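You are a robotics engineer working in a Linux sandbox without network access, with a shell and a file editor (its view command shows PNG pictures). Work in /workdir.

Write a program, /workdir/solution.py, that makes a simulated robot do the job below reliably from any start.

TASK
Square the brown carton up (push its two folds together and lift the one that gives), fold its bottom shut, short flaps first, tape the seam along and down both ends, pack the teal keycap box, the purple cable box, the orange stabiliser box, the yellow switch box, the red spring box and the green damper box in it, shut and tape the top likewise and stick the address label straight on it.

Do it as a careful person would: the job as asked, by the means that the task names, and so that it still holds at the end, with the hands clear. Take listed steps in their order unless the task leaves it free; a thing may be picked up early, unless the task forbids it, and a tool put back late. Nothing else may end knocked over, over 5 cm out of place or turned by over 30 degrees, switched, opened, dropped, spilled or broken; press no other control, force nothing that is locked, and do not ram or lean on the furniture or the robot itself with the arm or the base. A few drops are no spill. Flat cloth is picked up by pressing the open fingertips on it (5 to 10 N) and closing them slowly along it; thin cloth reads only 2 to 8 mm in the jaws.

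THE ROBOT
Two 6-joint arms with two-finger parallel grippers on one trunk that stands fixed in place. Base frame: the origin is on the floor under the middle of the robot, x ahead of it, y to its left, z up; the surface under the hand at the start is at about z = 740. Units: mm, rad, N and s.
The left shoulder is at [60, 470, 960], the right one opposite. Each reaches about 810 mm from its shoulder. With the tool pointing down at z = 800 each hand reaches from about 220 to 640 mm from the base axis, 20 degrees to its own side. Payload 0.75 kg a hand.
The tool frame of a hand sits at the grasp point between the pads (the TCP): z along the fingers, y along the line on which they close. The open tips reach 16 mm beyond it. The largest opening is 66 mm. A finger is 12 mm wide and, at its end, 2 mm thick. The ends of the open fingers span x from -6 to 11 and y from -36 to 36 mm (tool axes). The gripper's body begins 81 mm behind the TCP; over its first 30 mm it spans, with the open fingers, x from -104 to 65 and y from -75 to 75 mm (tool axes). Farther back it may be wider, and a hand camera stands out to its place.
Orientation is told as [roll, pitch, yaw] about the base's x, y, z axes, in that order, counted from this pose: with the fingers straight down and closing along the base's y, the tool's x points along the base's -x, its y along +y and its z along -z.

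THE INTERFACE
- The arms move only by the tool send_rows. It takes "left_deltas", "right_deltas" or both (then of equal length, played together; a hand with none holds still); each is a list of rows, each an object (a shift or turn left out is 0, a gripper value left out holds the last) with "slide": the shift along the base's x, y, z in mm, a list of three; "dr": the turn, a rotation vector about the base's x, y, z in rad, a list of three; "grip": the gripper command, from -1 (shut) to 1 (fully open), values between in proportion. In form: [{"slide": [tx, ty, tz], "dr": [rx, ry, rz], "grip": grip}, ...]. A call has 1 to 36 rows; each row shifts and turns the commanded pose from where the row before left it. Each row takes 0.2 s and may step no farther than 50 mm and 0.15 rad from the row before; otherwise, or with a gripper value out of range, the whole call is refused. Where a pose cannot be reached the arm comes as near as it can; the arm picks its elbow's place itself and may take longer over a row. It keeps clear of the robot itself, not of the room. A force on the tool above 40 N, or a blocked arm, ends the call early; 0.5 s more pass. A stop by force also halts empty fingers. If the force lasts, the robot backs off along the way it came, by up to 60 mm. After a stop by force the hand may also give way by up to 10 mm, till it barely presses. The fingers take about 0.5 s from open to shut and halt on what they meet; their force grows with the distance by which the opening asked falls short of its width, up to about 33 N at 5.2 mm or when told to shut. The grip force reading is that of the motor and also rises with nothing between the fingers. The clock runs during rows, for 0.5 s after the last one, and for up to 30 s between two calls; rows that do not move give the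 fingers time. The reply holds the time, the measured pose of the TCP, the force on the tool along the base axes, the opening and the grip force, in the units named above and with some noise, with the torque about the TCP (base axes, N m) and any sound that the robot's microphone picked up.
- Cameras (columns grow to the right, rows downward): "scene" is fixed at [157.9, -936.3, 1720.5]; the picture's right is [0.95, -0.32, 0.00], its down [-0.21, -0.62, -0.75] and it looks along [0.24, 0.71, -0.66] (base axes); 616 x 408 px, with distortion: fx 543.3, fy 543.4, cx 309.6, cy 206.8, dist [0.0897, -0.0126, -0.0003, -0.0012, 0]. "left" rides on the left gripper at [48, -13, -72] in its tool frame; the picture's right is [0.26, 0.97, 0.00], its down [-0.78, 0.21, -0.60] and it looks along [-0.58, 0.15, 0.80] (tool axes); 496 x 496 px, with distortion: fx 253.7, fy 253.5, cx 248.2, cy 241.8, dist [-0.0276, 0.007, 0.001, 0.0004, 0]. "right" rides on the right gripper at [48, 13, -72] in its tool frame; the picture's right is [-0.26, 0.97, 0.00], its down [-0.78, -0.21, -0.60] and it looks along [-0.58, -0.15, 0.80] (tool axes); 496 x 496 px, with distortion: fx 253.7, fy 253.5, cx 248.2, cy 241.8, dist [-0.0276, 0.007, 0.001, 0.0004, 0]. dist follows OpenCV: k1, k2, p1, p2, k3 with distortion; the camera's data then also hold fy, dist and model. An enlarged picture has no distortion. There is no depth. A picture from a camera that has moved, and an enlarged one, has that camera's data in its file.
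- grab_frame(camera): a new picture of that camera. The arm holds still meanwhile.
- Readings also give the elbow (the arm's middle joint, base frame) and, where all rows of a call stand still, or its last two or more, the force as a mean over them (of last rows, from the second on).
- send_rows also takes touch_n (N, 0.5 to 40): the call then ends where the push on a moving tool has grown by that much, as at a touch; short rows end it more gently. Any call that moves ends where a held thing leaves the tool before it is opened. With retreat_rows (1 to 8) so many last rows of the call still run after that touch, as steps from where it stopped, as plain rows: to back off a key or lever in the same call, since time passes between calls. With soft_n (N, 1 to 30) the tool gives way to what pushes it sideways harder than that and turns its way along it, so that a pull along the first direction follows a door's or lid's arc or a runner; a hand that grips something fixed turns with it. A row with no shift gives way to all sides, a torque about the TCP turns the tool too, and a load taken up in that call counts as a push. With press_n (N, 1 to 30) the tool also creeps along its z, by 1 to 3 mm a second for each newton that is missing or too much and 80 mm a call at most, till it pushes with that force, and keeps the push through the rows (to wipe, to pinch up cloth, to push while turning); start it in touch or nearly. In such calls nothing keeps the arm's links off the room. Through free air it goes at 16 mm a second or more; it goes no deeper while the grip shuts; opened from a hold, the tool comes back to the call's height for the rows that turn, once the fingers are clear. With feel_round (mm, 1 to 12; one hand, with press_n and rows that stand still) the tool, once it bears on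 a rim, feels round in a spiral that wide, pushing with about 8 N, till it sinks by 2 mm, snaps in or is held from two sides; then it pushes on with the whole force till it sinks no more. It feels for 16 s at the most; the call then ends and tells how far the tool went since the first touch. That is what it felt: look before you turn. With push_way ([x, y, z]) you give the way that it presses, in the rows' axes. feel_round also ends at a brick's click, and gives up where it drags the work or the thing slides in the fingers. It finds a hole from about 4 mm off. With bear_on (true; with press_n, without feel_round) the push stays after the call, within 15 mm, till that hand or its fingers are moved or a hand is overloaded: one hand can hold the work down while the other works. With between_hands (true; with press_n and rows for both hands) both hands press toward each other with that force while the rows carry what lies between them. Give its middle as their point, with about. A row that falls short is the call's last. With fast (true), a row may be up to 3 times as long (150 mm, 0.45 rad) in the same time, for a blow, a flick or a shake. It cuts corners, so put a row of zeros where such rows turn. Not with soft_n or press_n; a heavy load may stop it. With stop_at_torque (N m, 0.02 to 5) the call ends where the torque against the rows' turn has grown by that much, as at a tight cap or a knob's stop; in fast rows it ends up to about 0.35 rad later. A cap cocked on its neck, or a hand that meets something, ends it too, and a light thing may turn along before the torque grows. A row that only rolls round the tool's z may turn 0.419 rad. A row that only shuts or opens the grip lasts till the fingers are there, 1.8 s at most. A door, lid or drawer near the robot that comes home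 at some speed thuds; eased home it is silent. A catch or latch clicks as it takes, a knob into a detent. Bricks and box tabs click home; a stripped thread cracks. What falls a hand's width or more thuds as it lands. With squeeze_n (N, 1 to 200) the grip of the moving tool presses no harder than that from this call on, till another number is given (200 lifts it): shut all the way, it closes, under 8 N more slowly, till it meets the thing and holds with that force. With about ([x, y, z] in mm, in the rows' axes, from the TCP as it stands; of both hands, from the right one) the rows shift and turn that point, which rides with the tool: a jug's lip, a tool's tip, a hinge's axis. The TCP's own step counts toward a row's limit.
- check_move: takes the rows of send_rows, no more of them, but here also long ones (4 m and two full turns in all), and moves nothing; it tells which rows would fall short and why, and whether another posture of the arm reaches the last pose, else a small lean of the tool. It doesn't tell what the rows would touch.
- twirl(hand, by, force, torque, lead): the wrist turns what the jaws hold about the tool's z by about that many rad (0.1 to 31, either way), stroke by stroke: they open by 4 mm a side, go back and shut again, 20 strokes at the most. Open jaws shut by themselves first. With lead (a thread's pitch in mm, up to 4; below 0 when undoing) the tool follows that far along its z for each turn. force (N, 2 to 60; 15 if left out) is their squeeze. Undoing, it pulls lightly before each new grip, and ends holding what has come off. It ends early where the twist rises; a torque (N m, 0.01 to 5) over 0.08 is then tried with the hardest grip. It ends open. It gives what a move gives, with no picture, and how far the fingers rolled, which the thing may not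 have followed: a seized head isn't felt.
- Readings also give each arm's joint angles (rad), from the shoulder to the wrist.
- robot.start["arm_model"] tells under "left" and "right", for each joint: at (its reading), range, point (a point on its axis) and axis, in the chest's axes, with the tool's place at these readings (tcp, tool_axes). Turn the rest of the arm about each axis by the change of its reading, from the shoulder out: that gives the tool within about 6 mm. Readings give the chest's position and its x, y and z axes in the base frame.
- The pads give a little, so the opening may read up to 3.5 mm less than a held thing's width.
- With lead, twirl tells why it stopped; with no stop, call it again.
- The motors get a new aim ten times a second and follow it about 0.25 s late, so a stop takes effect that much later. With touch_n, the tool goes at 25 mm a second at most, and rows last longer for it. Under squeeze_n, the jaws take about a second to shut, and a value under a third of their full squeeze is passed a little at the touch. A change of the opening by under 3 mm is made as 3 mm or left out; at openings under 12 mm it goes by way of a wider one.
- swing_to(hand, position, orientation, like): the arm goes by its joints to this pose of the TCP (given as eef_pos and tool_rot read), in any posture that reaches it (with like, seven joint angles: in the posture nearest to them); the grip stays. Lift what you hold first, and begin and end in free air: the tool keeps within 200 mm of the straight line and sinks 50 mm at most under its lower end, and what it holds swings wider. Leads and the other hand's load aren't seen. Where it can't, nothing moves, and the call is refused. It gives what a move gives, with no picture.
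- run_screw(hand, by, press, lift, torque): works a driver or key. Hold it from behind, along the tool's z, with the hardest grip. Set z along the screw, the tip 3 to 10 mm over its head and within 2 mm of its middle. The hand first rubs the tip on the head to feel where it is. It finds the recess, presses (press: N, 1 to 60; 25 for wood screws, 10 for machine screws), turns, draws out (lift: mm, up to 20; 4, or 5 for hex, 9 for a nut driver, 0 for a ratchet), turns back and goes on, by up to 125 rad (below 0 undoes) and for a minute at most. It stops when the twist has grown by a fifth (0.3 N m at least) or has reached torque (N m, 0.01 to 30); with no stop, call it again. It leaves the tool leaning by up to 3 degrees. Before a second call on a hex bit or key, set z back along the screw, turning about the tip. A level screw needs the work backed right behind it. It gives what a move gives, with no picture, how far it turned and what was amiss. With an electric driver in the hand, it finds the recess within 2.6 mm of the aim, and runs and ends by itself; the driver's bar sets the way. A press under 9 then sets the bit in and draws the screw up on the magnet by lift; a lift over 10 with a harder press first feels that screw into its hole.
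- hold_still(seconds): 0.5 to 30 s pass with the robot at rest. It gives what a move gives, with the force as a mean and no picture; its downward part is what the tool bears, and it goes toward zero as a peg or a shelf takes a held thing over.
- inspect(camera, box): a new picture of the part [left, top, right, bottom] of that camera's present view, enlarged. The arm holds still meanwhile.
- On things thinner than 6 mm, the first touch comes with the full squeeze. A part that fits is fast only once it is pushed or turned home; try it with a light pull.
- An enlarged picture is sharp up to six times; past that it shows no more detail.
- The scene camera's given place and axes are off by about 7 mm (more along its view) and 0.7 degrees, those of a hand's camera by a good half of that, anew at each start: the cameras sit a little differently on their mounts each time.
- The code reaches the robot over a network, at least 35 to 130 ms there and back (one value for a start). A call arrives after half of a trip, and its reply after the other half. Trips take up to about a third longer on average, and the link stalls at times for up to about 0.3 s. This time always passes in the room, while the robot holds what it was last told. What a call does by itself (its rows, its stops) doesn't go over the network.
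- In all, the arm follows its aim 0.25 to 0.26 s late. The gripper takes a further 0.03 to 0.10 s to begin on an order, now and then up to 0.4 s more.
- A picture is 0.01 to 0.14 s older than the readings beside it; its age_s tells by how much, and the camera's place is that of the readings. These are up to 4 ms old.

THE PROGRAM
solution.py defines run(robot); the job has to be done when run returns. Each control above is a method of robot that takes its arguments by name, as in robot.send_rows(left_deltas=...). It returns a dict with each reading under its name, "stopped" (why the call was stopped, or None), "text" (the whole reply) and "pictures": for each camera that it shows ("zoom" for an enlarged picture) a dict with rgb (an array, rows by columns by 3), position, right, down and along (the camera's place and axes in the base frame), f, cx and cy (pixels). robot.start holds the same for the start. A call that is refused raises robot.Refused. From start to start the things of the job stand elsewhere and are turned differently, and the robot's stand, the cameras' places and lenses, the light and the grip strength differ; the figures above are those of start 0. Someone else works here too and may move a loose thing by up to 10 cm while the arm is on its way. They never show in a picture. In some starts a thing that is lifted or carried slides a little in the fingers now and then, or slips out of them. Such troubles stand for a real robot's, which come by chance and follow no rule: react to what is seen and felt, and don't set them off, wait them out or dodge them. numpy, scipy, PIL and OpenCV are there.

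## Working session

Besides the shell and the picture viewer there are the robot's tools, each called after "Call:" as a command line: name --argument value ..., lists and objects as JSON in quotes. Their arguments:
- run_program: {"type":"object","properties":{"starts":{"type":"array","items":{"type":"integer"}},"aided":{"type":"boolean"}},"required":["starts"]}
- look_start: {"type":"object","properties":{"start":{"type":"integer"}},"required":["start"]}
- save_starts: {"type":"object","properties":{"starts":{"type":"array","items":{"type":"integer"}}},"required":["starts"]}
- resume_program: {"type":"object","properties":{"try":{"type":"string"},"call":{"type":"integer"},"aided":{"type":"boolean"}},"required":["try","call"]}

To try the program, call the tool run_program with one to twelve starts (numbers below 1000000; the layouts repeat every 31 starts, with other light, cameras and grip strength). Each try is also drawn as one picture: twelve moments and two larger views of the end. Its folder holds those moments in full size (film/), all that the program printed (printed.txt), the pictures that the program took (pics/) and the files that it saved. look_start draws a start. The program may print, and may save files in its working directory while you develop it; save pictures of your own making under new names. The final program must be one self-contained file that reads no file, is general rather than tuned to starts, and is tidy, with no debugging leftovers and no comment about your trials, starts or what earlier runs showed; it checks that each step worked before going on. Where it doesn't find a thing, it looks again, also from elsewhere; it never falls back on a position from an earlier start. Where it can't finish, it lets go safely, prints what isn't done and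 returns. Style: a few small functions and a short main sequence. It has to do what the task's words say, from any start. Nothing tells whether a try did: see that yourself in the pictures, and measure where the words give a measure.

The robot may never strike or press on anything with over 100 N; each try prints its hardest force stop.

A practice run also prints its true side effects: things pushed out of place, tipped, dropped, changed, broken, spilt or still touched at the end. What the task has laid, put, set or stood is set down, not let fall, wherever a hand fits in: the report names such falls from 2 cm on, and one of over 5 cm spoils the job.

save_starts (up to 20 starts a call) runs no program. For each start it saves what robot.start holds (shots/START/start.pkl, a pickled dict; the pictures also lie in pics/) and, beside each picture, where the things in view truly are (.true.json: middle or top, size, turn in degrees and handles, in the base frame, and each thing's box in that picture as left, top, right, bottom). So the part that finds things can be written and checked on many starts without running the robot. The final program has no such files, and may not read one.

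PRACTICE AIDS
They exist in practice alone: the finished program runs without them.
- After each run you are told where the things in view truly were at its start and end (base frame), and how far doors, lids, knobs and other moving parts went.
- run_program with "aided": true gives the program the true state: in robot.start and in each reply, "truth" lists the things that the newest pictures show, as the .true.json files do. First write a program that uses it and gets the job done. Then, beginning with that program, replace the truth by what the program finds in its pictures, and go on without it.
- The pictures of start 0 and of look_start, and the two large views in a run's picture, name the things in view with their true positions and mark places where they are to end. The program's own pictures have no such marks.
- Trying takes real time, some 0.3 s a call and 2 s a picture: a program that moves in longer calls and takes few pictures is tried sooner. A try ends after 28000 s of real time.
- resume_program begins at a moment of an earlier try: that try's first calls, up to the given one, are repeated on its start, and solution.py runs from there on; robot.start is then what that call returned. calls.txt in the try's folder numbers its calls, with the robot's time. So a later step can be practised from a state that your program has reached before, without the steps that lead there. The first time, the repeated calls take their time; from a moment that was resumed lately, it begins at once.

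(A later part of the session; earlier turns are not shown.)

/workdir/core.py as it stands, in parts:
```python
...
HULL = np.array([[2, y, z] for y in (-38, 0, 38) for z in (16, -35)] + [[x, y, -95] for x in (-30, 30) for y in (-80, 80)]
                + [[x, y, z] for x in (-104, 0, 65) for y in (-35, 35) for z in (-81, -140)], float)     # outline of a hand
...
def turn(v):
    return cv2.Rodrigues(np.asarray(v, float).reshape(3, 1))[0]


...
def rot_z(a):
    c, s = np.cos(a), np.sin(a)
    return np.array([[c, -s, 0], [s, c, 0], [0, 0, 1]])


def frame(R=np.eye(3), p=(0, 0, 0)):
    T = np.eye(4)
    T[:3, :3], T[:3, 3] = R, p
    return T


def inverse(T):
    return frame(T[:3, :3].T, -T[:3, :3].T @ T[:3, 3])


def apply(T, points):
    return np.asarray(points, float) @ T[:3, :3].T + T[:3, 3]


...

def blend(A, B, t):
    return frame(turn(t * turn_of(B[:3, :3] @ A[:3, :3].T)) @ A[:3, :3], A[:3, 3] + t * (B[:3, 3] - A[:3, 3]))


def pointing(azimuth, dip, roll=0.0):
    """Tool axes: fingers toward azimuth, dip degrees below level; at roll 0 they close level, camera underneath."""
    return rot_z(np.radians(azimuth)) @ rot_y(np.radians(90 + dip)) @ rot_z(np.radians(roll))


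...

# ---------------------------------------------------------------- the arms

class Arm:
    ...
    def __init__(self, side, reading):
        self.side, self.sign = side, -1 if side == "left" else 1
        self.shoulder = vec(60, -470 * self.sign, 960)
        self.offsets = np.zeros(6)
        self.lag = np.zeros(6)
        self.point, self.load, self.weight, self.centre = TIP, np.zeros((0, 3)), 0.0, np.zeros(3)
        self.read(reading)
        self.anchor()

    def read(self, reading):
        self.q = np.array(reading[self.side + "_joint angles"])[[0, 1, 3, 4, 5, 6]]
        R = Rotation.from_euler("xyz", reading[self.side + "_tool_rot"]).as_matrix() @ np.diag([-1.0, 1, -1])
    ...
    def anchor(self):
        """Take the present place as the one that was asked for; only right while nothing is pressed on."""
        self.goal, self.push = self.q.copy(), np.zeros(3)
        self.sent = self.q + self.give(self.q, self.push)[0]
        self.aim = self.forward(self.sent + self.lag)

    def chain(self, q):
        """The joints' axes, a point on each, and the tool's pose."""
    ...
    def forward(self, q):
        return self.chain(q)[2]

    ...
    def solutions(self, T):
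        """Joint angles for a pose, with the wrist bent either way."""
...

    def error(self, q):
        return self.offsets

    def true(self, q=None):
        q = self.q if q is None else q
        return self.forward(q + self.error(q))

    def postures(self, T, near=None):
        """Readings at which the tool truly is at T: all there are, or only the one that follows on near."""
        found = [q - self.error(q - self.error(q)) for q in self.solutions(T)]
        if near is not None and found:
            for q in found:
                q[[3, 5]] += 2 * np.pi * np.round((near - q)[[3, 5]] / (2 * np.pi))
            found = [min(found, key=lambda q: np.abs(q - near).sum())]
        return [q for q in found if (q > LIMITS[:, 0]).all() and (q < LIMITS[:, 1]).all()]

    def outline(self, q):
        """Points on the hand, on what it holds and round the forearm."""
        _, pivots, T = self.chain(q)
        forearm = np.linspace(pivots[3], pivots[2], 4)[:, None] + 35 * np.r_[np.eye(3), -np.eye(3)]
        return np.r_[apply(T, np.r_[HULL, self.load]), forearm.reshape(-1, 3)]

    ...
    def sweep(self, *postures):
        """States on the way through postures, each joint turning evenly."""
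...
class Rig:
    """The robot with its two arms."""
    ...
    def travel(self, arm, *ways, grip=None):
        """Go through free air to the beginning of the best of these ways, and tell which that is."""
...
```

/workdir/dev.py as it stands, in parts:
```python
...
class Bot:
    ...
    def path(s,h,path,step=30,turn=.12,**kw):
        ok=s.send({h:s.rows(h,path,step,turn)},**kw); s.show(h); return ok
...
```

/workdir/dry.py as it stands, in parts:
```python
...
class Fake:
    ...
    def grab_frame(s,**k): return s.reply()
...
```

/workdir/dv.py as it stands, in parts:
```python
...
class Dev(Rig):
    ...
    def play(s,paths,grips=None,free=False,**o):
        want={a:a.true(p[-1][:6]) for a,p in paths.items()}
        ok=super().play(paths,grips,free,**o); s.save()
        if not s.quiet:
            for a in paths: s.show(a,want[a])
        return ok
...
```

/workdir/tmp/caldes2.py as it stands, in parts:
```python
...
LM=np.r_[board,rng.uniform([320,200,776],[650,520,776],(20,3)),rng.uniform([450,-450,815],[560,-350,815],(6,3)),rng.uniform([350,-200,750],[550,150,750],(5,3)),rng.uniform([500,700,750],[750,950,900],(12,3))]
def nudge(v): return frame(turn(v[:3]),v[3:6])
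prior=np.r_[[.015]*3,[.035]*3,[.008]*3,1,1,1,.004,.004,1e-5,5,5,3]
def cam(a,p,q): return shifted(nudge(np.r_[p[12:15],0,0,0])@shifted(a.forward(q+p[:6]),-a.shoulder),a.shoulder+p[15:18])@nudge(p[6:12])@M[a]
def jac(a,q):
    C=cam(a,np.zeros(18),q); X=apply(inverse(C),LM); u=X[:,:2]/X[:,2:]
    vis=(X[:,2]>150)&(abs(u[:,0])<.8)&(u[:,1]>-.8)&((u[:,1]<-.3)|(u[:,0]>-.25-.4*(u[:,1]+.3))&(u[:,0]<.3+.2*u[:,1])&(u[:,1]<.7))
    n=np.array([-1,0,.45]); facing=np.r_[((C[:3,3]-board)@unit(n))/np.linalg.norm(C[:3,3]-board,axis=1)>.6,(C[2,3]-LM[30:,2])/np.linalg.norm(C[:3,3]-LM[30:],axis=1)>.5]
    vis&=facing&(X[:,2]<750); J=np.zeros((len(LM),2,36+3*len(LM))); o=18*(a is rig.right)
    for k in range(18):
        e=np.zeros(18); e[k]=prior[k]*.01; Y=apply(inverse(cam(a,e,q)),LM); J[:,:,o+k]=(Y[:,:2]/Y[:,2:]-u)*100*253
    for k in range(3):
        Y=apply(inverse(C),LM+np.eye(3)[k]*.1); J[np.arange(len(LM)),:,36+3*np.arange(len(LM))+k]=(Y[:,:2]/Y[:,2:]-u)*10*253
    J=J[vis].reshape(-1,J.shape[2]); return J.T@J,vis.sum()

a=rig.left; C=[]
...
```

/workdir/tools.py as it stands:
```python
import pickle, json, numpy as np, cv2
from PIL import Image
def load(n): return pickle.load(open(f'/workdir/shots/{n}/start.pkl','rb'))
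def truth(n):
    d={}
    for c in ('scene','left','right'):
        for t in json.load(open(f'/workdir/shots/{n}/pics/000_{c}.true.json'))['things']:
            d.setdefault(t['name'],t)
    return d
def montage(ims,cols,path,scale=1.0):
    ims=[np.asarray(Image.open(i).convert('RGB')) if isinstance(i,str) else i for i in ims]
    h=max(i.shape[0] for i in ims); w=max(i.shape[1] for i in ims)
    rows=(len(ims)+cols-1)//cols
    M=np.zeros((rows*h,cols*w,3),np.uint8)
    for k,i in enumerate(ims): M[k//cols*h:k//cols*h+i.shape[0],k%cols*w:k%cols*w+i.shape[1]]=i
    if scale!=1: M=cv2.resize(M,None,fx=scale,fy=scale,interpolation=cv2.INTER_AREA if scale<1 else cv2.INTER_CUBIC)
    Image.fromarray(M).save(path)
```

```bash
cd /workdir; mkdir -p old src; cp core.py see.py dv.py dry.py old/; python3 - <<'E'
s=open('core.py').read()
s=s.replace('''def blend(A''','''def nudge(v):
    """The frame that six numbers stand for: a turn and a shift."""
    return frame(turn(v[:3]), v[3:6])


def level(x, y, z, yaw):
    return frame(rot_z(np.radians(yaw)), [x, y, z])


def heading(v):
    return np.degrees(np.arctan2(v[1], v[0]))


def blend(A''')
s=s.replace('''        self.offsets = np.zeros(6)
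        self.lag''','''        self.offsets, self.base = np.zeros(6), np.eye(4)          # how the joints' readings and the arm's mount are off
        self.lag''')
s=s.replace('''        self.read(reading)
        self.anchor()

    def read''','''        self.read(reading)
        self.eye = inverse(self.told) @ camera_frame(reading["pictures"][side])
        self.anchor()

    def read''')
s=s.replace('''    def error(self, q):
        return self.offsets

    def true(self, q=None):
        q = self.q if q is None else q
        return self.forward(q + self.error(q))
''','''    def true(self, q=None):
        return self.base @ self.forward((self.q if q is None else q) + self.offsets)
''')
s=s.replace("found = [q - self.error(q - self.error(q)) for q in self.solutions(T)]","found = [q - self.offsets for q in self.solutions(inverse(self.base) @ T)]")
s=s.replace('''        _, pivots, T = self.chain(q)
        forearm = np.linspace(pivots[3], pivots[2], 4)[:, None] + 35 * np.r_[np.eye(3), -np.eye(3)]
        return np.r_[apply(T, np.r_[HULL, self.load]), forearm.reshape(-1, 3)]''','''        _, pivots, T = self.chain(q + self.offsets)
        forearm = np.linspace(pivots[3], pivots[2], 4)[:, None] + 35 * np.r_[np.eye(3), -np.eye(3)]
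        return apply(self.base, np.r_[apply(T, np.r_[HULL, self.load]), forearm.reshape(-1, 3)])''')
s=s.replace('''# ---------------------------------------------------------------- the arms''','''def camera_frame(picture):
    R = np.array([picture["right"], picture["down"], picture["along"]]).T
    return frame(Rotation.from_matrix(R).as_matrix(), picture["position"])


# ---------------------------------------------------------------- the arms''')
open('src/a_core.py','w').write(s)
E
cat > solution.py <<'E'
import sys,pickle; sys.path.insert(0,'/workdir/src')
from a_core import *
LOOKOUTS=np.radians([[33,12,75,21,104,90],[31,6,81,48,75,61],[51,-2,89,3,67,118],[68,1,113,-19,61,71],[22,3,76,-7,96,-40],[-9,-21,104,0,98,-29],[-23,-36,137,70,75,21]])
def run(robot):
    b=Rig(robot); L,R=b.arms; shots=[]
    def shot(c,box=None):
        r=robot.inspect(camera=c,box=box) if box else robot.grab_frame(camera=c); p=r['pictures']['zoom' if box else c]
        for a in b.arms: a.read(r)
        shots.append(dict(cam=c,pic=p,q={a.side:a.q for a in b.arms},truth=r.get('truth')))
    for q in LOOKOUTS:
        b.play({a:a.sweep(q) for a in b.arms},free=True); shot('left'); shot('right')
    shot('scene')
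    T={t['name']:t for s in shots for t in s['truth']}
    for name,d in (('blue tape gun',70),('address label',60)):
        t=T.get(name)
        if t:
            try:
                c=np.array(t['centre']); ways=[[frame(Q,c-Q@R.eye[:3,3]-(Q@R.eye[:3,:3])@[0,-50,230])] for az in (0,30,-30,60) for dip in (d,45) for Q in [pointing(az,dip,180)]]
                b.travel(R,*ways); shot('right')
            except Failed as e: print(e)
    pickle.dump(dict(shots=shots,start=robot.start),open('data.pkl','wb'))
E
(while sleep 20; do ps -eo pcpu,rss,comm --sort=-pcpu | head -4 | tr '\n' ';'; echo; done > tmp/ps.log 2>&1 &)
```

```text
(no output)
```

Call:
run_program --starts '[2,12,18,3]' --aided true

```text
start 2: the program crashed; ended at 4 s after 2 calls; force stops 0; side effects: none; picture: runs/064_start2/film.png
truly, at the start (base frame, mm): brown carton middle [376.0, 165.0, 742.0], turned -85.0 degrees; teal keycap box middle [328.0, 344.0, 758.0], turned 179.0 degrees; brown carton inside top [334.0, 161.0, 823.0], turned -85.0 degrees; purple cable box middle [608.0, 115.0, 758.0], turned -82.0 degrees; orange stabiliser box middle [638.0, 228.0, 758.0], turned 23.0 degrees; yellow switch box middle [320.0, 410.0, 758.0], turned 163.0 degrees; red spring box middle [523.0, 438.0, 758.0], turned -42.0 degrees; green damper box middle [616.0, 514.0, 758.0], turned 168.0 degrees; address label middle [511.0, -350.0, 815.0], turned -90.0 degrees; brown carton back bottom flap middle [300.0, -2.0, 751.0], turned to 0.0 degrees (shut 90.0, open 0.0); brown carton back wall middle [388.0, 5.0, 751.0], turned to 178.0 degrees (shut 90.0, open 0.0); brown carton front bottom flap middle [287.0, 158.0, 742.0], turned to 0.0 degrees (shut 90.0, open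 0.0); brown carton back top flap middle [477.0, 13.0, 751.0], turned to 0.0 degrees (shut 90.0, open 0.0); brown carton left bottom flap middle [288.0, 193.0, 748.0], turned to 0.0 degrees (shut 90.0, open 0.0); brown carton left wall middle [373.0, 200.0, 748.0], turned to 2.0 degrees (shut 90.0, open 0.0); blue tape gun middle [445.0, -221.0, 769.0], turned 10.0 degrees
truly, at the end (base frame, mm): brown carton middle [376.0, 165.0, 742.0], turned -85.0 degrees; teal keycap box middle [328.0, 344.0, 758.0], turned 179.0 degrees; brown carton inside top [334.0, 161.0, 823.0], turned -85.0 degrees; purple cable box middle [608.0, 115.0, 758.0], turned -82.0 degrees; orange stabiliser box middle [638.0, 228.0, 758.0], turned 23.0 degrees; yellow switch box middle [320.0, 410.0, 758.0], turned 163.0 degrees; red spring box middle [523.0, 438.0, 758.0], turned -42.0 degrees; green damper box middle [616.0, 514.0, 758.0], turned 168.0 degrees; address label middle [511.0, -350.0, 815.0], turned -90.0 degrees; blue tape gun middle [445.0, -221.0, 769.0], turned 10.0 degrees; brown carton left wall middle [373.0, 200.0, 748.0], turned to 2.0 degrees (shut 90.0, open 0.0); brown carton left bottom flap middle [288.0, 193.0, 748.0], turned to 0.0 degrees (shut 90.0, open 0.0); brown carton front bottom flap middle [287.0, 158.0, 742.0], turned to 0.0 degrees (shut 90.0, open 0.0); brown carton left top flap middle [457.0, 207.0, 748.0], turned to 0.0 degrees (shut 90.0, open 0.0); brown carton front top flap middle [464.0, 172.0, 742.0], turned to 0.0 degrees (shut 90.0, open 0.0); brown carton right bottom flap middle [307.0, -36.0, 745.0], turned to -0.0 degrees (shut 90.0, open 0.0)
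truly, parts that move: brown carton back bottom flap turns from 90 (shut) to 0 (open) degrees: 0 at the start, 0 to 0 on the way, 0 at the end; brown carton back wall turns from 90 (shut) to 0 (open) degrees: 178 at the start, 178 to 178 on the way, 178 at the end; brown carton front bottom flap turns from 90 (shut) to 0 (open) degrees: 0 at the start, 0 to 0 on the way, 0 at the end; brown carton back top flap turns from 90 (shut) to 0 (open) degrees: 0 at the start, 0 to 0 on the way, 0 at the end; brown carton left bottom flap turns from 90 (shut) to 0 (open) degrees: 0 at the start, 0 to 0 on the way, 0 at the end; brown carton left wall turns from 90 (shut) to 0 (open) degrees: 2 at the start, 2 to 2 on the way, 2 at the end; brown carton left top flap turns from 90 (shut) to 0 (open) degrees: 0 at the start, 0 to 0 on the way, 0 at the end; brown carton front top flap turns from 90 (shut) to 0 (open) degrees: 0 at the start, 0 to 0 on the way, 0 at the end
Traceback (most recent call last):
  File "solution.py", line 11, in run
    b.play({a:a.sweep(q) for a in b.arms},free=True); shot('left'); shot('right')
                                                      ~~~~^^^^^^^^
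  File "solution.py", line 8, in shot
    for a in b.arms: a.read(r)
                     ~~~~~~^^^
  File "/workdir/src/a_core.py", line 119, in read
    self.q = np.array(reading[self.side + "_joint angles"])[[0, 1, 3, 4, 5, 6]]
                      ~~~~~~~^^^^^^^^^^^^^^^^^^^^^^^^^^^^^
KeyError: 'left_joint angles'

start 12: the program crashed; ended at 3 s after 2 calls; force stops 0; side effects: none; picture: runs/064_start12/film.png
truly, at the start (base frame, mm): brown carton middle [524.0, 73.0, 742.0], turned -163.0 degrees; teal keycap box middle [346.0, 283.0, 758.0], turned -144.0 degrees; brown carton inside top [512.0, 113.0, 823.0], turned -163.0 degrees; purple cable box middle [615.0, 509.0, 758.0], turned -100.0 degrees; orange stabiliser box middle [439.0, 274.0, 758.0], turned -85.0 degrees; yellow switch box middle [345.0, 422.0, 758.0], turned -5.0 degrees; red spring box middle [653.0, 287.0, 758.0], turned 126.0 degrees; green damper box middle [501.0, 375.0, 758.0], turned -115.0 degrees; address label middle [633.0, -396.0, 815.0], turned -82.0 degrees; brown carton right wall middle [338.0, 15.0, 745.0], turned to 2.0 degrees (shut 90.0, open 0.0); brown carton back wall middle [372.0, 26.0, 751.0], turned to 178.0 degrees (shut 90.0, open 0.0); brown carton right top flap middle [363.0, -66.0, 745.0], turned to -0.0 degrees (shut 90.0, open 0.0); brown carton back top flap middle [398.0, -59.0, 751.0], turned to 0.0 degrees (shut 90.0, open 0.0); brown carton front bottom flap middle [498.0, 158.0, 742.0], turned to 0.0 degrees (shut 90.0, open 0.0); brown carton back bottom flap middle [345.0, 110.0, 751.0], turned to 0.0 degrees (shut 90.0, open 0.0); brown carton left bottom flap middle [533.0, 164.0, 748.0], turned to 0.0 degrees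 (shut 90.0, open 0.0)
truly, at the end (base frame, mm): teal keycap box middle [346.0, 283.0, 758.0], turned -144.0 degrees; brown carton inside top [512.0, 113.0, 823.0], turned -163.0 degrees; purple cable box middle [615.0, 509.0, 758.0], turned -100.0 degrees; orange stabiliser box middle [439.0, 274.0, 758.0], turned -85.0 degrees; yellow switch box middle [345.0, 422.0, 758.0], turned -5.0 degrees; red spring box middle [653.0, 287.0, 758.0], turned 126.0 degrees; green damper box middle [501.0, 375.0, 758.0], turned -115.0 degrees; address label middle [633.0, -396.0, 815.0], turned -82.0 degrees; brown carton back bottom flap middle [345.0, 110.0, 751.0], turned to 0.0 degrees (shut 90.0, open 0.0); blue tape gun middle [474.0, -210.0, 769.0], turned 4.0 degrees; brown carton right top flap middle [363.0, -66.0, 745.0], turned to -0.0 degrees (shut 90.0, open 0.0); brown carton back top flap middle [398.0, -59.0, 751.0], turned to 0.0 degrees (shut 90.0, open 0.0); brown carton front bottom flap middle [498.0, 158.0, 742.0], turned to 0.0 degrees (shut 90.0, open 0.0); brown carton back wall middle [372.0, 26.0, 751.0], turned to 178.0 degrees (shut 90.0, open 0.0); brown carton left bottom flap middle [533.0, 164.0, 748.0], turned to 0.0 degrees (shut 90.0, open 0.0); brown carton left wall middle [558.0, 83.0, 748.0], turned to 2.0 degrees (shut 90.0, open 0.0)
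truly, parts that move: brown carton right wall turns from 90 (shut) to 0 (open) degrees: 2 at the start, 2 to 2 on the way, 2 at the end; brown carton back wall turns from 90 (shut) to 0 (open) degrees: 178 at the start, 178 to 178 on the way, 178 at the end; brown carton right top flap turns from 90 (shut) to 0 (open) degrees: -0 at the start, -0 to -0 on the way, -0 at the end; brown carton back top flap turns from 90 (shut) to 0 (open) degrees: 0 at the start, 0 to 0 on the way, 0 at the end; brown carton front bottom flap turns from 90 (shut) to 0 (open) degrees: 0 at the start, 0 to 0 on the way, 0 at the end; brown carton back bottom flap turns from 90 (shut) to 0 (open) degrees: 0 at the start, 0 to 0 on the way, 0 at the end; brown carton left bottom flap turns from 90 (shut) to 0 (open) degrees: 0 at the start, 0 to 0 on the way, 0 at the end; brown carton right bottom flap turns from 90 (shut) to 0 (open) degrees: -0 at the start, -0 to -0 on the way, -0 at the end
Traceback (most recent call last):
  File "solution.py", line 11, in run
    b.play({a:a.sweep(q) for a in b.arms},free=True); shot('left'); shot('right')
                                                      ~~~~^^^^^^^^
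  File "solution.py", line 8, in shot
    for a in b.arms: a.read(r)
                     ~~~~~~^^^
  File "/workdir/src/a_core.py", line 119, in read
    self.q = np.array(reading[self.side + "_joint angles"])[[0, 1, 3, 4, 5, 6]]
                      ~~~~~~~^^^^^^^^^^^^^^^^^^^^^^^^^^^^^
KeyError: 'left_joint angles'

start 18: the program crashed; ended at 3 s after 2 calls; force stops 0; side effects: none; picture: runs/064_start18/film.png
truly, at the start (base frame, mm): brown carton middle [426.0, -24.0, 742.0], turned -101.0 degrees; teal keycap box middle [305.0, 229.0, 758.0], turned -162.0 degrees; brown carton inside top [384.0, -16.0, 823.0], turned -101.0 degrees; purple cable box middle [423.0, 200.0, 758.0], turned -156.0 degrees; orange stabiliser box middle [627.0, -110.0, 758.0], turned -27.0 degrees; yellow switch box middle [634.0, 213.0, 758.0], turned 19.0 degrees; red spring box middle [604.0, 334.0, 758.0], turned 84.0 degrees; green damper box middle [538.0, 241.0, 758.0], turned 18.0 degrees; address label middle [486.0, -563.0, 815.0], turned -89.0 degrees; brown carton back bottom flap middle [308.0, -164.0, 751.0], turned to 0.0 degrees (shut 90.0, open 0.0); brown carton back wall middle [395.0, -181.0, 751.0], turned to 178.0 degrees (shut 90.0, open 0.0); brown carton right bottom flap middle [305.0, -199.0, 745.0], turned to -0.0 degrees (shut 90.0, open 0.0); brown carton right wall middle [388.0, -216.0, 745.0], turned to 2.0 degrees (shut 90.0, open 0.0); brown carton left bottom flap middle [349.0, 27.0, 748.0], turned to 0.0 degrees (shut 90.0, open 0.0); brown carton front bottom flap middle [339.0, -7.0, 742.0], turned to 0.0 degrees (shut 90.0, open 0.0); brown carton left wall middle [433.0, 10.0, 748.0], turned to 2.0 degrees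 (shut 90.0, open 0.0)
truly, at the end (base frame, mm): brown carton middle [426.0, -24.0, 742.0], turned -101.0 degrees; teal keycap box middle [305.0, 229.0, 758.0], turned -162.0 degrees; brown carton inside top [384.0, -16.0, 823.0], turned -101.0 degrees; purple cable box middle [423.0, 200.0, 758.0], turned -156.0 degrees; orange stabiliser box middle [627.0, -110.0, 758.0], turned -27.0 degrees; yellow switch box middle [634.0, 213.0, 758.0], turned 19.0 degrees; red spring box middle [604.0, 334.0, 758.0], turned 84.0 degrees; green damper box middle [538.0, 241.0, 758.0], turned 18.0 degrees; address label middle [486.0, -563.0, 815.0], turned -89.0 degrees; brown carton back bottom flap middle [308.0, -164.0, 751.0], turned to 0.0 degrees (shut 90.0, open 0.0); brown carton back wall middle [395.0, -181.0, 751.0], turned to 178.0 degrees (shut 90.0, open 0.0); brown carton right bottom flap middle [305.0, -199.0, 745.0], turned to -0.0 degrees (shut 90.0, open 0.0); brown carton right wall middle [388.0, -216.0, 745.0], turned to 2.0 degrees (shut 90.0, open 0.0); brown carton back top flap middle [482.0, -198.0, 751.0], turned to 0.0 degrees (shut 90.0, open 0.0); brown carton right top flap middle [471.0, -232.0, 745.0], turned to -0.0 degrees (shut 90.0, open 0.0); brown carton left bottom flap middle [349.0, 27.0, 748.0], turned to 0.0 degrees (shut 90.0, open 0.0)
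truly, parts that move: brown carton back bottom flap turns from 90 (shut) to 0 (open) degrees: 0 at the start, 0 to 0 on the way, 0 at the end; brown carton back wall turns from 90 (shut) to 0 (open) degrees: 178 at the start, 178 to 178 on the way, 178 at the end; brown carton right bottom flap turns from 90 (shut) to 0 (open) degrees: -0 at the start, -0 to -0 on the way, -0 at the end; brown carton right wall turns from 90 (shut) to 0 (open) degrees: 2 at the start, 2 to 2 on the way, 2 at the end; brown carton left bottom flap turns from 90 (shut) to 0 (open) degrees: 0 at the start, 0 to 0 on the way, 0 at the end; brown carton front bottom flap turns from 90 (shut) to 0 (open) degrees: 0 at the start, 0 to 0 on the way, 0 at the end; brown carton left wall turns from 90 (shut) to 0 (open) degrees: 2 at the start, 2 to 2 on the way, 2 at the end; brown carton back top flap turns from 90 (shut) to 0 (open) degrees: 0 at the start, 0 to 0 on the way, 0 at the end
Traceback (most recent call last):
  File "solution.py", line 11, in run
    b.play({a:a.sweep(q) for a in b.arms},free=True); shot('left'); shot('right')
                                                      ~~~~^^^^^^^^
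  File "solution.py", line 8, in shot
    for a in b.arms: a.read(r)
                     ~~~~~~^^^
  File "/workdir/src/a_core.py", line 119, in read
    self.q = np.array(reading[self.side + "_joint angles"])[[0, 1, 3, 4, 5, 6]]
                      ~~~~~~~^^^^^^^^^^^^^^^^^^^^^^^^^^^^^
KeyError: 'left_joint angles'

start 3: the program crashed; ended at 3 s after 2 calls; force stops 0; side effects: none; picture: runs/064_start3/film.png
truly, at the start (base frame, mm): brown carton middle [316.0, 54.0, 742.0], turned -65.0 degrees; teal keycap box middle [408.0, 425.0, 758.0], turned -162.0 degrees; brown carton inside top [278.0, 35.0, 823.0], turned -65.0 degrees; purple cable box middle [499.0, 286.0, 758.0], turned -112.0 degrees; orange stabiliser box middle [507.0, 156.0, 758.0], turned -99.0 degrees; yellow switch box middle [325.0, 333.0, 758.0], turned 9.0 degrees; red spring box middle [408.0, 296.0, 758.0], turned 49.0 degrees; green damper box middle [526.0, 429.0, 758.0], turned 120.0 degrees; address label middle [477.0, -401.0, 815.0], turned -92.0 degrees; brown carton front bottom flap middle [236.0, 15.0, 742.0], turned to 0.0 degrees (shut 90.0, open 0.0); brown carton left bottom flap middle [225.0, 49.0, 748.0], turned to 0.0 degrees (shut 90.0, open 0.0); brown carton back bottom flap middle [305.0, -129.0, 751.0], turned to 0.0 degrees (shut 90.0, open 0.0); brown carton left wall middle [301.0, 85.0, 748.0], turned to 2.0 degrees (shut 90.0, open 0.0); brown carton back wall middle [385.0, -91.0, 751.0], turned to 178.0 degrees (shut 90.0, open 0.0); brown carton right bottom flap middle [323.0, -159.0, 745.0], turned to -0.0 degrees (shut 90.0, open 0.0); brown carton front top flap middle [397.0, 92.0, 742.0], turned to 0.0 degrees (shut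 90.0, open 0.0)
truly, at the end (base frame, mm): teal keycap box middle [408.0, 425.0, 758.0], turned -162.0 degrees; brown carton inside top [278.0, 35.0, 823.0], turned -65.0 degrees; purple cable box middle [499.0, 286.0, 758.0], turned -112.0 degrees; orange stabiliser box middle [507.0, 156.0, 758.0], turned -99.0 degrees; yellow switch box middle [325.0, 333.0, 758.0], turned 9.0 degrees; red spring box middle [408.0, 296.0, 758.0], turned 49.0 degrees; green damper box middle [526.0, 429.0, 758.0], turned 120.0 degrees; address label middle [477.0, -401.0, 815.0], turned -92.0 degrees; blue tape gun middle [428.0, -261.0, 769.0], turned 11.0 degrees; brown carton right bottom flap middle [323.0, -159.0, 745.0], turned to -0.0 degrees (shut 90.0, open 0.0); brown carton back bottom flap middle [305.0, -129.0, 751.0], turned to 0.0 degrees (shut 90.0, open 0.0); brown carton left top flap middle [378.0, 122.0, 748.0], turned to 0.0 degrees (shut 90.0, open 0.0); brown carton back wall middle [385.0, -91.0, 751.0], turned to 178.0 degrees (shut 90.0, open 0.0); brown carton left wall middle [301.0, 85.0, 748.0], turned to 2.0 degrees (shut 90.0, open 0.0); brown carton front top flap middle [397.0, 92.0, 742.0], turned to 0.0 degrees (shut 90.0, open 0.0); brown carton left bottom flap middle [225.0, 49.0, 748.0], turned to 0.0 degrees (shut 90.0, open 0.0)
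truly, parts that move: brown carton front bottom flap turns from 90 (shut) to 0 (open) degrees: 0 at the start, 0 to 0 on the way, 0 at the end; brown carton left bottom flap turns from 90 (shut) to 0 (open) degrees: 0 at the start, 0 to 0 on the way, 0 at the end; brown carton back bottom flap turns from 90 (shut) to 0 (open) degrees: 0 at the start, 0 to 0 on the way, 0 at the end; brown carton left wall turns from 90 (shut) to 0 (open) degrees: 2 at the start, 2 to 2 on the way, 2 at the end; brown carton back wall turns from 90 (shut) to 0 (open) degrees: 178 at the start, 178 to 178 on the way, 178 at the end; brown carton right bottom flap turns from 90 (shut) to 0 (open) degrees: -0 at the start, -0 to -0 on the way, -0 at the end; brown carton front top flap turns from 90 (shut) to 0 (open) degrees: 0 at the start, 0 to 0 on the way, 0 at the end; brown carton left top flap turns from 90 (shut) to 0 (open) degrees: 0 at the start, 0 to 0 on the way, 0 at the end
Traceback (most recent call last):
  File "solution.py", line 11, in run
    b.play({a:a.sweep(q) for a in b.arms},free=True); shot('left'); shot('right')
                                                      ~~~~^^^^^^^^
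  File "solution.py", line 8, in shot
    for a in b.arms: a.read(r)
                     ~~~~~~^^^
  File "/workdir/src/a_core.py", line 119, in read
    self.q = np.array(reading[self.side + "_joint angles"])[[0, 1, 3, 4, 5, 6]]
                      ~~~~~~~^^^^^^^^^^^^^^^^^^^^^^^^^^^^^
KeyError: 'left_joint angles'
```

```bash
cd /workdir; cat tmp/ps.log | head -8; pkill -f "sleep 20"; ls runs | tail -4
```

```text
%CPU   RSS COMMAND; 0.4 14996 python3.13; 0.2 13384 process_api; 0.2     0 kdamond.0;
%CPU   RSS COMMAND; 0.4 14996 python3.13; 0.2 13384 process_api; 0.2     0 kdamond.0;
%CPU   RSS COMMAND; 0.4 14996 python3.13; 0.2 13384 process_api; 0.2     0 kdamond.0;
%CPU   RSS COMMAND;32.0 101456 python3.13;14.4 101348 python3.13; 2.1 15624 python3.13;
064_start12
064_start18
064_start2
064_start3
```

```bash
cd /workdir; pkill -f "ps -eo"; pkill -f "tmp/ps.log"; sed -i "/for a in b.arms: a.read(r)/d" solution.py; sed -i "s/    pickle.dump(dict(shots/    print(list(robot.grab_frame(camera='scene')))\n    pickle.dump(dict(shots/" solution.py; cat > tmp/fake.py <<'E'
import sys,runpy,os; sys.path.insert(0,'/workdir'); sys.path.insert(0,'/workdir/src')
import tools, numpy as np
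class F:
    def __init__(s): s.start=tools.load(2); s.start['truth']=list(tools.truth(2).values())
    def send_rows(s,**k): return dict(s.start,text='',stopped=None)
    def grab_frame(s,**k): return dict(pictures=s.start['pictures'],truth=s.start['truth'])
os.chdir('/workdir/tmp'); runpy.run_path('/workdir/solution.py')['run'](F())
E
python3 tmp/fake.py
```

```text
the right arm did not get to its place
the right arm did not get to its place
['pictures', 'truth']
```

Call:
run_program --starts '[2,12,18]' --aided true

```text
start 2: the program ran to its end; ended at 30 s after 27 calls; force stops 0; side effects: none; picture: runs/065_start2/film.png
truly, at the start (base frame, mm): brown carton middle [376.0, 165.0, 742.0], turned -85.0 degrees; teal keycap box middle [328.0, 344.0, 758.0], turned 179.0 degrees; brown carton inside top [334.0, 161.0, 823.0], turned -85.0 degrees; purple cable box middle [608.0, 115.0, 758.0], turned -82.0 degrees; orange stabiliser box middle [638.0, 228.0, 758.0], turned 23.0 degrees; yellow switch box middle [320.0, 410.0, 758.0], turned 163.0 degrees; red spring box middle [523.0, 438.0, 758.0], turned -42.0 degrees; green damper box middle [616.0, 514.0, 758.0], turned 168.0 degrees; address label middle [511.0, -350.0, 815.0], turned -90.0 degrees; brown carton back bottom flap middle [300.0, -2.0, 751.0], turned to 0.0 degrees (shut 90.0, open 0.0); brown carton back wall middle [388.0, 5.0, 751.0], turned to 178.0 degrees (shut 90.0, open 0.0); brown carton front bottom flap middle [287.0, 158.0, 742.0], turned to 0.0 degrees (shut 90.0, open 0.0); brown carton back top flap middle [477.0, 13.0, 751.0], turned to 0.0 degrees (shut 90.0, open 0.0); brown carton left bottom flap middle [288.0, 193.0, 748.0], turned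 to 0.0 degrees (shut 90.0, open 0.0); brown carton left wall middle [373.0, 200.0, 748.0], turned to 2.0 degrees (shut 90.0, open 0.0); blue tape gun middle [445.0, -221.0, 769.0], turned 10.0 degrees
truly, at the end (base frame, mm): brown carton middle [376.0, 165.0, 742.0], turned -85.0 degrees; teal keycap box middle [328.0, 344.0, 758.0], turned 179.0 degrees; brown carton inside top [334.0, 161.0, 823.0], turned -85.0 degrees; purple cable box middle [608.0, 115.0, 758.0], turned -82.0 degrees; orange stabiliser box middle [638.0, 228.0, 758.0], turned 23.0 degrees; yellow switch box middle [320.0, 410.0, 758.0], turned 163.0 degrees; red spring box middle [523.0, 438.0, 758.0], turned -42.0 degrees; green damper box middle [616.0, 514.0, 758.0], turned 168.0 degrees; address label middle [511.0, -350.0, 815.0], turned -90.0 degrees; label feeder middle [537.0, -350.0, 777.0], turned -90.0 degrees; blue tape gun middle [445.0, -221.0, 769.0], turned 10.0 degrees; brass spacer middle [411.0, -735.0, 747.0], turned -90.0 degrees; brown carton left wall middle [373.0, 200.0, 748.0], turned to 2.0 degrees (shut 90.0, open 0.0); brown carton left bottom flap middle [288.0, 193.0, 748.0], turned to 0.0 degrees (shut 90.0, open 0.0); brown carton right wall middle [391.0, -30.0, 745.0], turned to 2.0 degrees (shut 90.0, open 0.0); brown carton right top flap middle [476.0, -23.0, 745.0], turned to -0.0 degrees (shut 90.0, open 0.0)
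truly, parts that move: brown carton back bottom flap turns from 90 (shut) to 0 (open) degrees: 0 at the start, 0 to 0 on the way, 0 at the end; brown carton back wall turns from 90 (shut) to 0 (open) degrees: 178 at the start, 178 to 178 on the way, 178 at the end; brown carton front bottom flap turns from 90 (shut) to 0 (open) degrees: 0 at the start, 0 to 0 on the way, 0 at the end; brown carton back top flap turns from 90 (shut) to 0 (open) degrees: 0 at the start, 0 to 0 on the way, 0 at the end; brown carton left bottom flap turns from 90 (shut) to 0 (open) degrees: 0 at the start, 0 to 0 on the way, 0 at the end; brown carton left wall turns from 90 (shut) to 0 (open) degrees: 2 at the start, 2 to 2 on the way, 2 at the end; brown carton left top flap turns from 90 (shut) to 0 (open) degrees: 0 at the start, 0 to 0 on the way, 0 at the end; brown carton front top flap turns from 90 (shut) to 0 (open) degrees: 0 at the start, 0 to 0 on the way, 0 at the end
['stopped', 'text', 'taken', 'truth', 'pictures']

start 12: the program ran to its end; ended at 30 s after 27 calls; force stops 0; side effects: none; picture: runs/065_start12/film.png
truly, at the start (base frame, mm): brown carton middle [524.0, 73.0, 742.0], turned -163.0 degrees; teal keycap box middle [346.0, 283.0, 758.0], turned -144.0 degrees; brown carton inside top [512.0, 113.0, 823.0], turned -163.0 degrees; purple cable box middle [615.0, 509.0, 758.0], turned -100.0 degrees; orange stabiliser box middle [439.0, 274.0, 758.0], turned -85.0 degrees; yellow switch box middle [345.0, 422.0, 758.0], turned -5.0 degrees; red spring box middle [653.0, 287.0, 758.0], turned 126.0 degrees; green damper box middle [501.0, 375.0, 758.0], turned -115.0 degrees; address label middle [633.0, -396.0, 815.0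], turned -82.0 degrees; brown carton right wall middle [338.0, 15.0, 745.0], turned to 2.0 degrees (shut 90.0, open 0.0); brown carton back wall middle [372.0, 26.0, 751.0], turned to 178.0 degrees (shut 90.0, open 0.0); brown carton right top flap middle [363.0, -66.0, 745.0], turned to -0.0 degrees (shut 90.0, open 0.0); brown carton back top flap middle [398.0, -59.0, 751.0], turned to 0.0 degrees (shut 90.0, open 0.0); brown carton front bottom flap middle [498.0, 158.0, 742.0], turned to 0.0 degrees (shut 90.0, open 0.0); brown carton back bottom flap middle [345.0, 110.0, 751.0], turned to 0.0 degrees (shut 90.0, open 0.0); brown carton left bottom flap middle [533.0, 164.0, 748.0], turned to 0.0 degrees (shut 90.0, open 0.0)
truly, at the end (base frame, mm): teal keycap box middle [346.0, 283.0, 758.0], turned -144.0 degrees; brown carton inside top [512.0, 113.0, 823.0], turned -163.0 degrees; purple cable box middle [615.0, 509.0, 758.0], turned -100.0 degrees; orange stabiliser box middle [439.0, 274.0, 758.0], turned -85.0 degrees; yellow switch box middle [345.0, 422.0, 758.0], turned -5.0 degrees; red spring box middle [653.0, 287.0, 758.0], turned 126.0 degrees; green damper box middle [501.0, 375.0, 758.0], turned -115.0 degrees; address label middle [633.0, -396.0, 815.0], turned -82.0 degrees; label feeder middle [659.0, -393.0, 777.0], turned -82.0 degrees; blue tape gun middle [474.0, -210.0, 769.0], turned 4.0 degrees; brown carton back bottom flap middle [345.0, 110.0, 751.0], turned to 0.0 degrees (shut 90.0, open 0.0)
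truly, parts that move: brown carton right wall turns from 90 (shut) to 0 (open) degrees: 2 at the start, 2 to 2 on the way, 2 at the end; brown carton back wall turns from 90 (shut) to 0 (open) degrees: 178 at the start, 178 to 178 on the way, 178 at the end; brown carton right top flap turns from 90 (shut) to 0 (open) degrees: -0 at the start, -0 to -0 on the way, -0 at the end; brown carton back top flap turns from 90 (shut) to 0 (open) degrees: 0 at the start, 0 to 0 on the way, 0 at the end; brown carton front bottom flap turns from 90 (shut) to 0 (open) degrees: 0 at the start, 0 to 0 on the way, 0 at the end; brown carton back bottom flap turns from 90 (shut) to 0 (open) degrees: 0 at the start, 0 to 0 on the way, 0 at the end; brown carton left bottom flap turns from 90 (shut) to 0 (open) degrees: 0 at the start, 0 to 0 on the way, 0 at the end; brown carton right bottom flap turns from 90 (shut) to 0 (open) degrees: -0 at the start, -0 to -0 on the way, -0 at the end
['stopped', 'text', 'taken', 'truth', 'pictures']

start 18: the program ran to its end; ended at 30 s after 27 calls; force stops 0; side effects: none; picture: runs/065_start18/film.png
truly, at the start (base frame, mm): brown carton middle [426.0, -24.0, 742.0], turned -101.0 degrees; teal keycap box middle [305.0, 229.0, 758.0], turned -162.0 degrees; brown carton inside top [384.0, -16.0, 823.0], turned -101.0 degrees; purple cable box middle [423.0, 200.0, 758.0], turned -156.0 degrees; orange stabiliser box middle [627.0, -110.0, 758.0], turned -27.0 degrees; yellow switch box middle [634.0, 213.0, 758.0], turned 19.0 degrees; red spring box middle [604.0, 334.0, 758.0], turned 84.0 degrees; green damper box middle [538.0, 241.0, 758.0], turned 18.0 degrees; address label middle [486.0, -563.0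, 815.0], turned -89.0 degrees; brown carton back bottom flap middle [308.0, -164.0, 751.0], turned to 0.0 degrees (shut 90.0, open 0.0); brown carton back wall middle [395.0, -181.0, 751.0], turned to 178.0 degrees (shut 90.0, open 0.0); brown carton right bottom flap middle [305.0, -199.0, 745.0], turned to -0.0 degrees (shut 90.0, open 0.0); brown carton right wall middle [388.0, -216.0, 745.0], turned to 2.0 degrees (shut 90.0, open 0.0); brown carton left bottom flap middle [349.0, 27.0, 748.0], turned to 0.0 degrees (shut 90.0, open 0.0); brown carton front bottom flap middle [339.0, -7.0, 742.0], turned to 0.0 degrees (shut 90.0, open 0.0); brown carton left wall middle [433.0, 10.0, 748.0], turned to 2.0 degrees (shut 90.0, open 0.0)
truly, at the end (base frame, mm): brown carton middle [426.0, -24.0, 742.0], turned -101.0 degrees; teal keycap box middle [305.0, 229.0, 758.0], turned -162.0 degrees; brown carton inside top [384.0, -16.0, 823.0], turned -101.0 degrees; purple cable box middle [423.0, 200.0, 758.0], turned -156.0 degrees; orange stabiliser box middle [627.0, -110.0, 758.0], turned -27.0 degrees; yellow switch box middle [634.0, 213.0, 758.0], turned 19.0 degrees; red spring box middle [604.0, 334.0, 758.0], turned 84.0 degrees; green damper box middle [538.0, 241.0, 758.0], turned 18.0 degrees; address label middle [486.0, -563.0, 815.0], turned -89.0 degrees; label feeder middle [512.0, -563.0, 777.0], turned -89.0 degrees; blue tape gun middle [459.0, -404.0, 769.0], turned 7.0 degrees; brown carton right wall middle [388.0, -216.0, 745.0], turned to 2.0 degrees (shut 90.0, open 0.0); palm cover middle [541.0, 465.0, 752.0], turned -95.0 degrees; brown carton back top flap middle [482.0, -198.0, 751.0], turned to 0.0 degrees (shut 90.0, open 0.0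); brown carton back wall middle [395.0, -181.0, 751.0], turned to 178.0 degrees (shut 90.0, open 0.0); brown carton right bottom flap middle [305.0, -199.0, 745.0], turned to -0.0 degrees (shut 90.0, open 0.0)
truly, parts that move: brown carton back bottom flap turns from 90 (shut) to 0 (open) degrees: 0 at the start, 0 to 0 on the way, 0 at the end; brown carton back wall turns from 90 (shut) to 0 (open) degrees: 178 at the start, 178 to 178 on the way, 178 at the end; brown carton right bottom flap turns from 90 (shut) to 0 (open) degrees: -0 at the start, -0 to -0 on the way, -0 at the end; brown carton right wall turns from 90 (shut) to 0 (open) degrees: 2 at the start, 2 to 2 on the way, 2 at the end; brown carton left bottom flap turns from 90 (shut) to 0 (open) degrees: 0 at the start, 0 to 0 on the way, 0 at the end; brown carton front bottom flap turns from 90 (shut) to 0 (open) degrees: 0 at the start, 0 to 0 on the way, 0 at the end; brown carton left wall turns from 90 (shut) to 0 (open) degrees: 2 at the start, 2 to 2 on the way, 2 at the end; brown carton back top flap turns from 90 (shut) to 0 (open) degrees: 0 at the start, 0 to 0 on the way, 0 at the end
['stopped', 'text', 'taken', 'truth', 'pictures']
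```

```bash
cd /workdir; ls runs | tail -3
```

```text
065_start12
065_start18
065_start2
```

```bash
cd /workdir; python3 -c "
import tools,pickle
d=pickle.load(open('runs/065_start18/data.pkl','rb'))
tools.montage([s['pic']['rgb'] for s in d['shots']],6,'tmp/m.png',0.52)"
```

```text
(no output)
```

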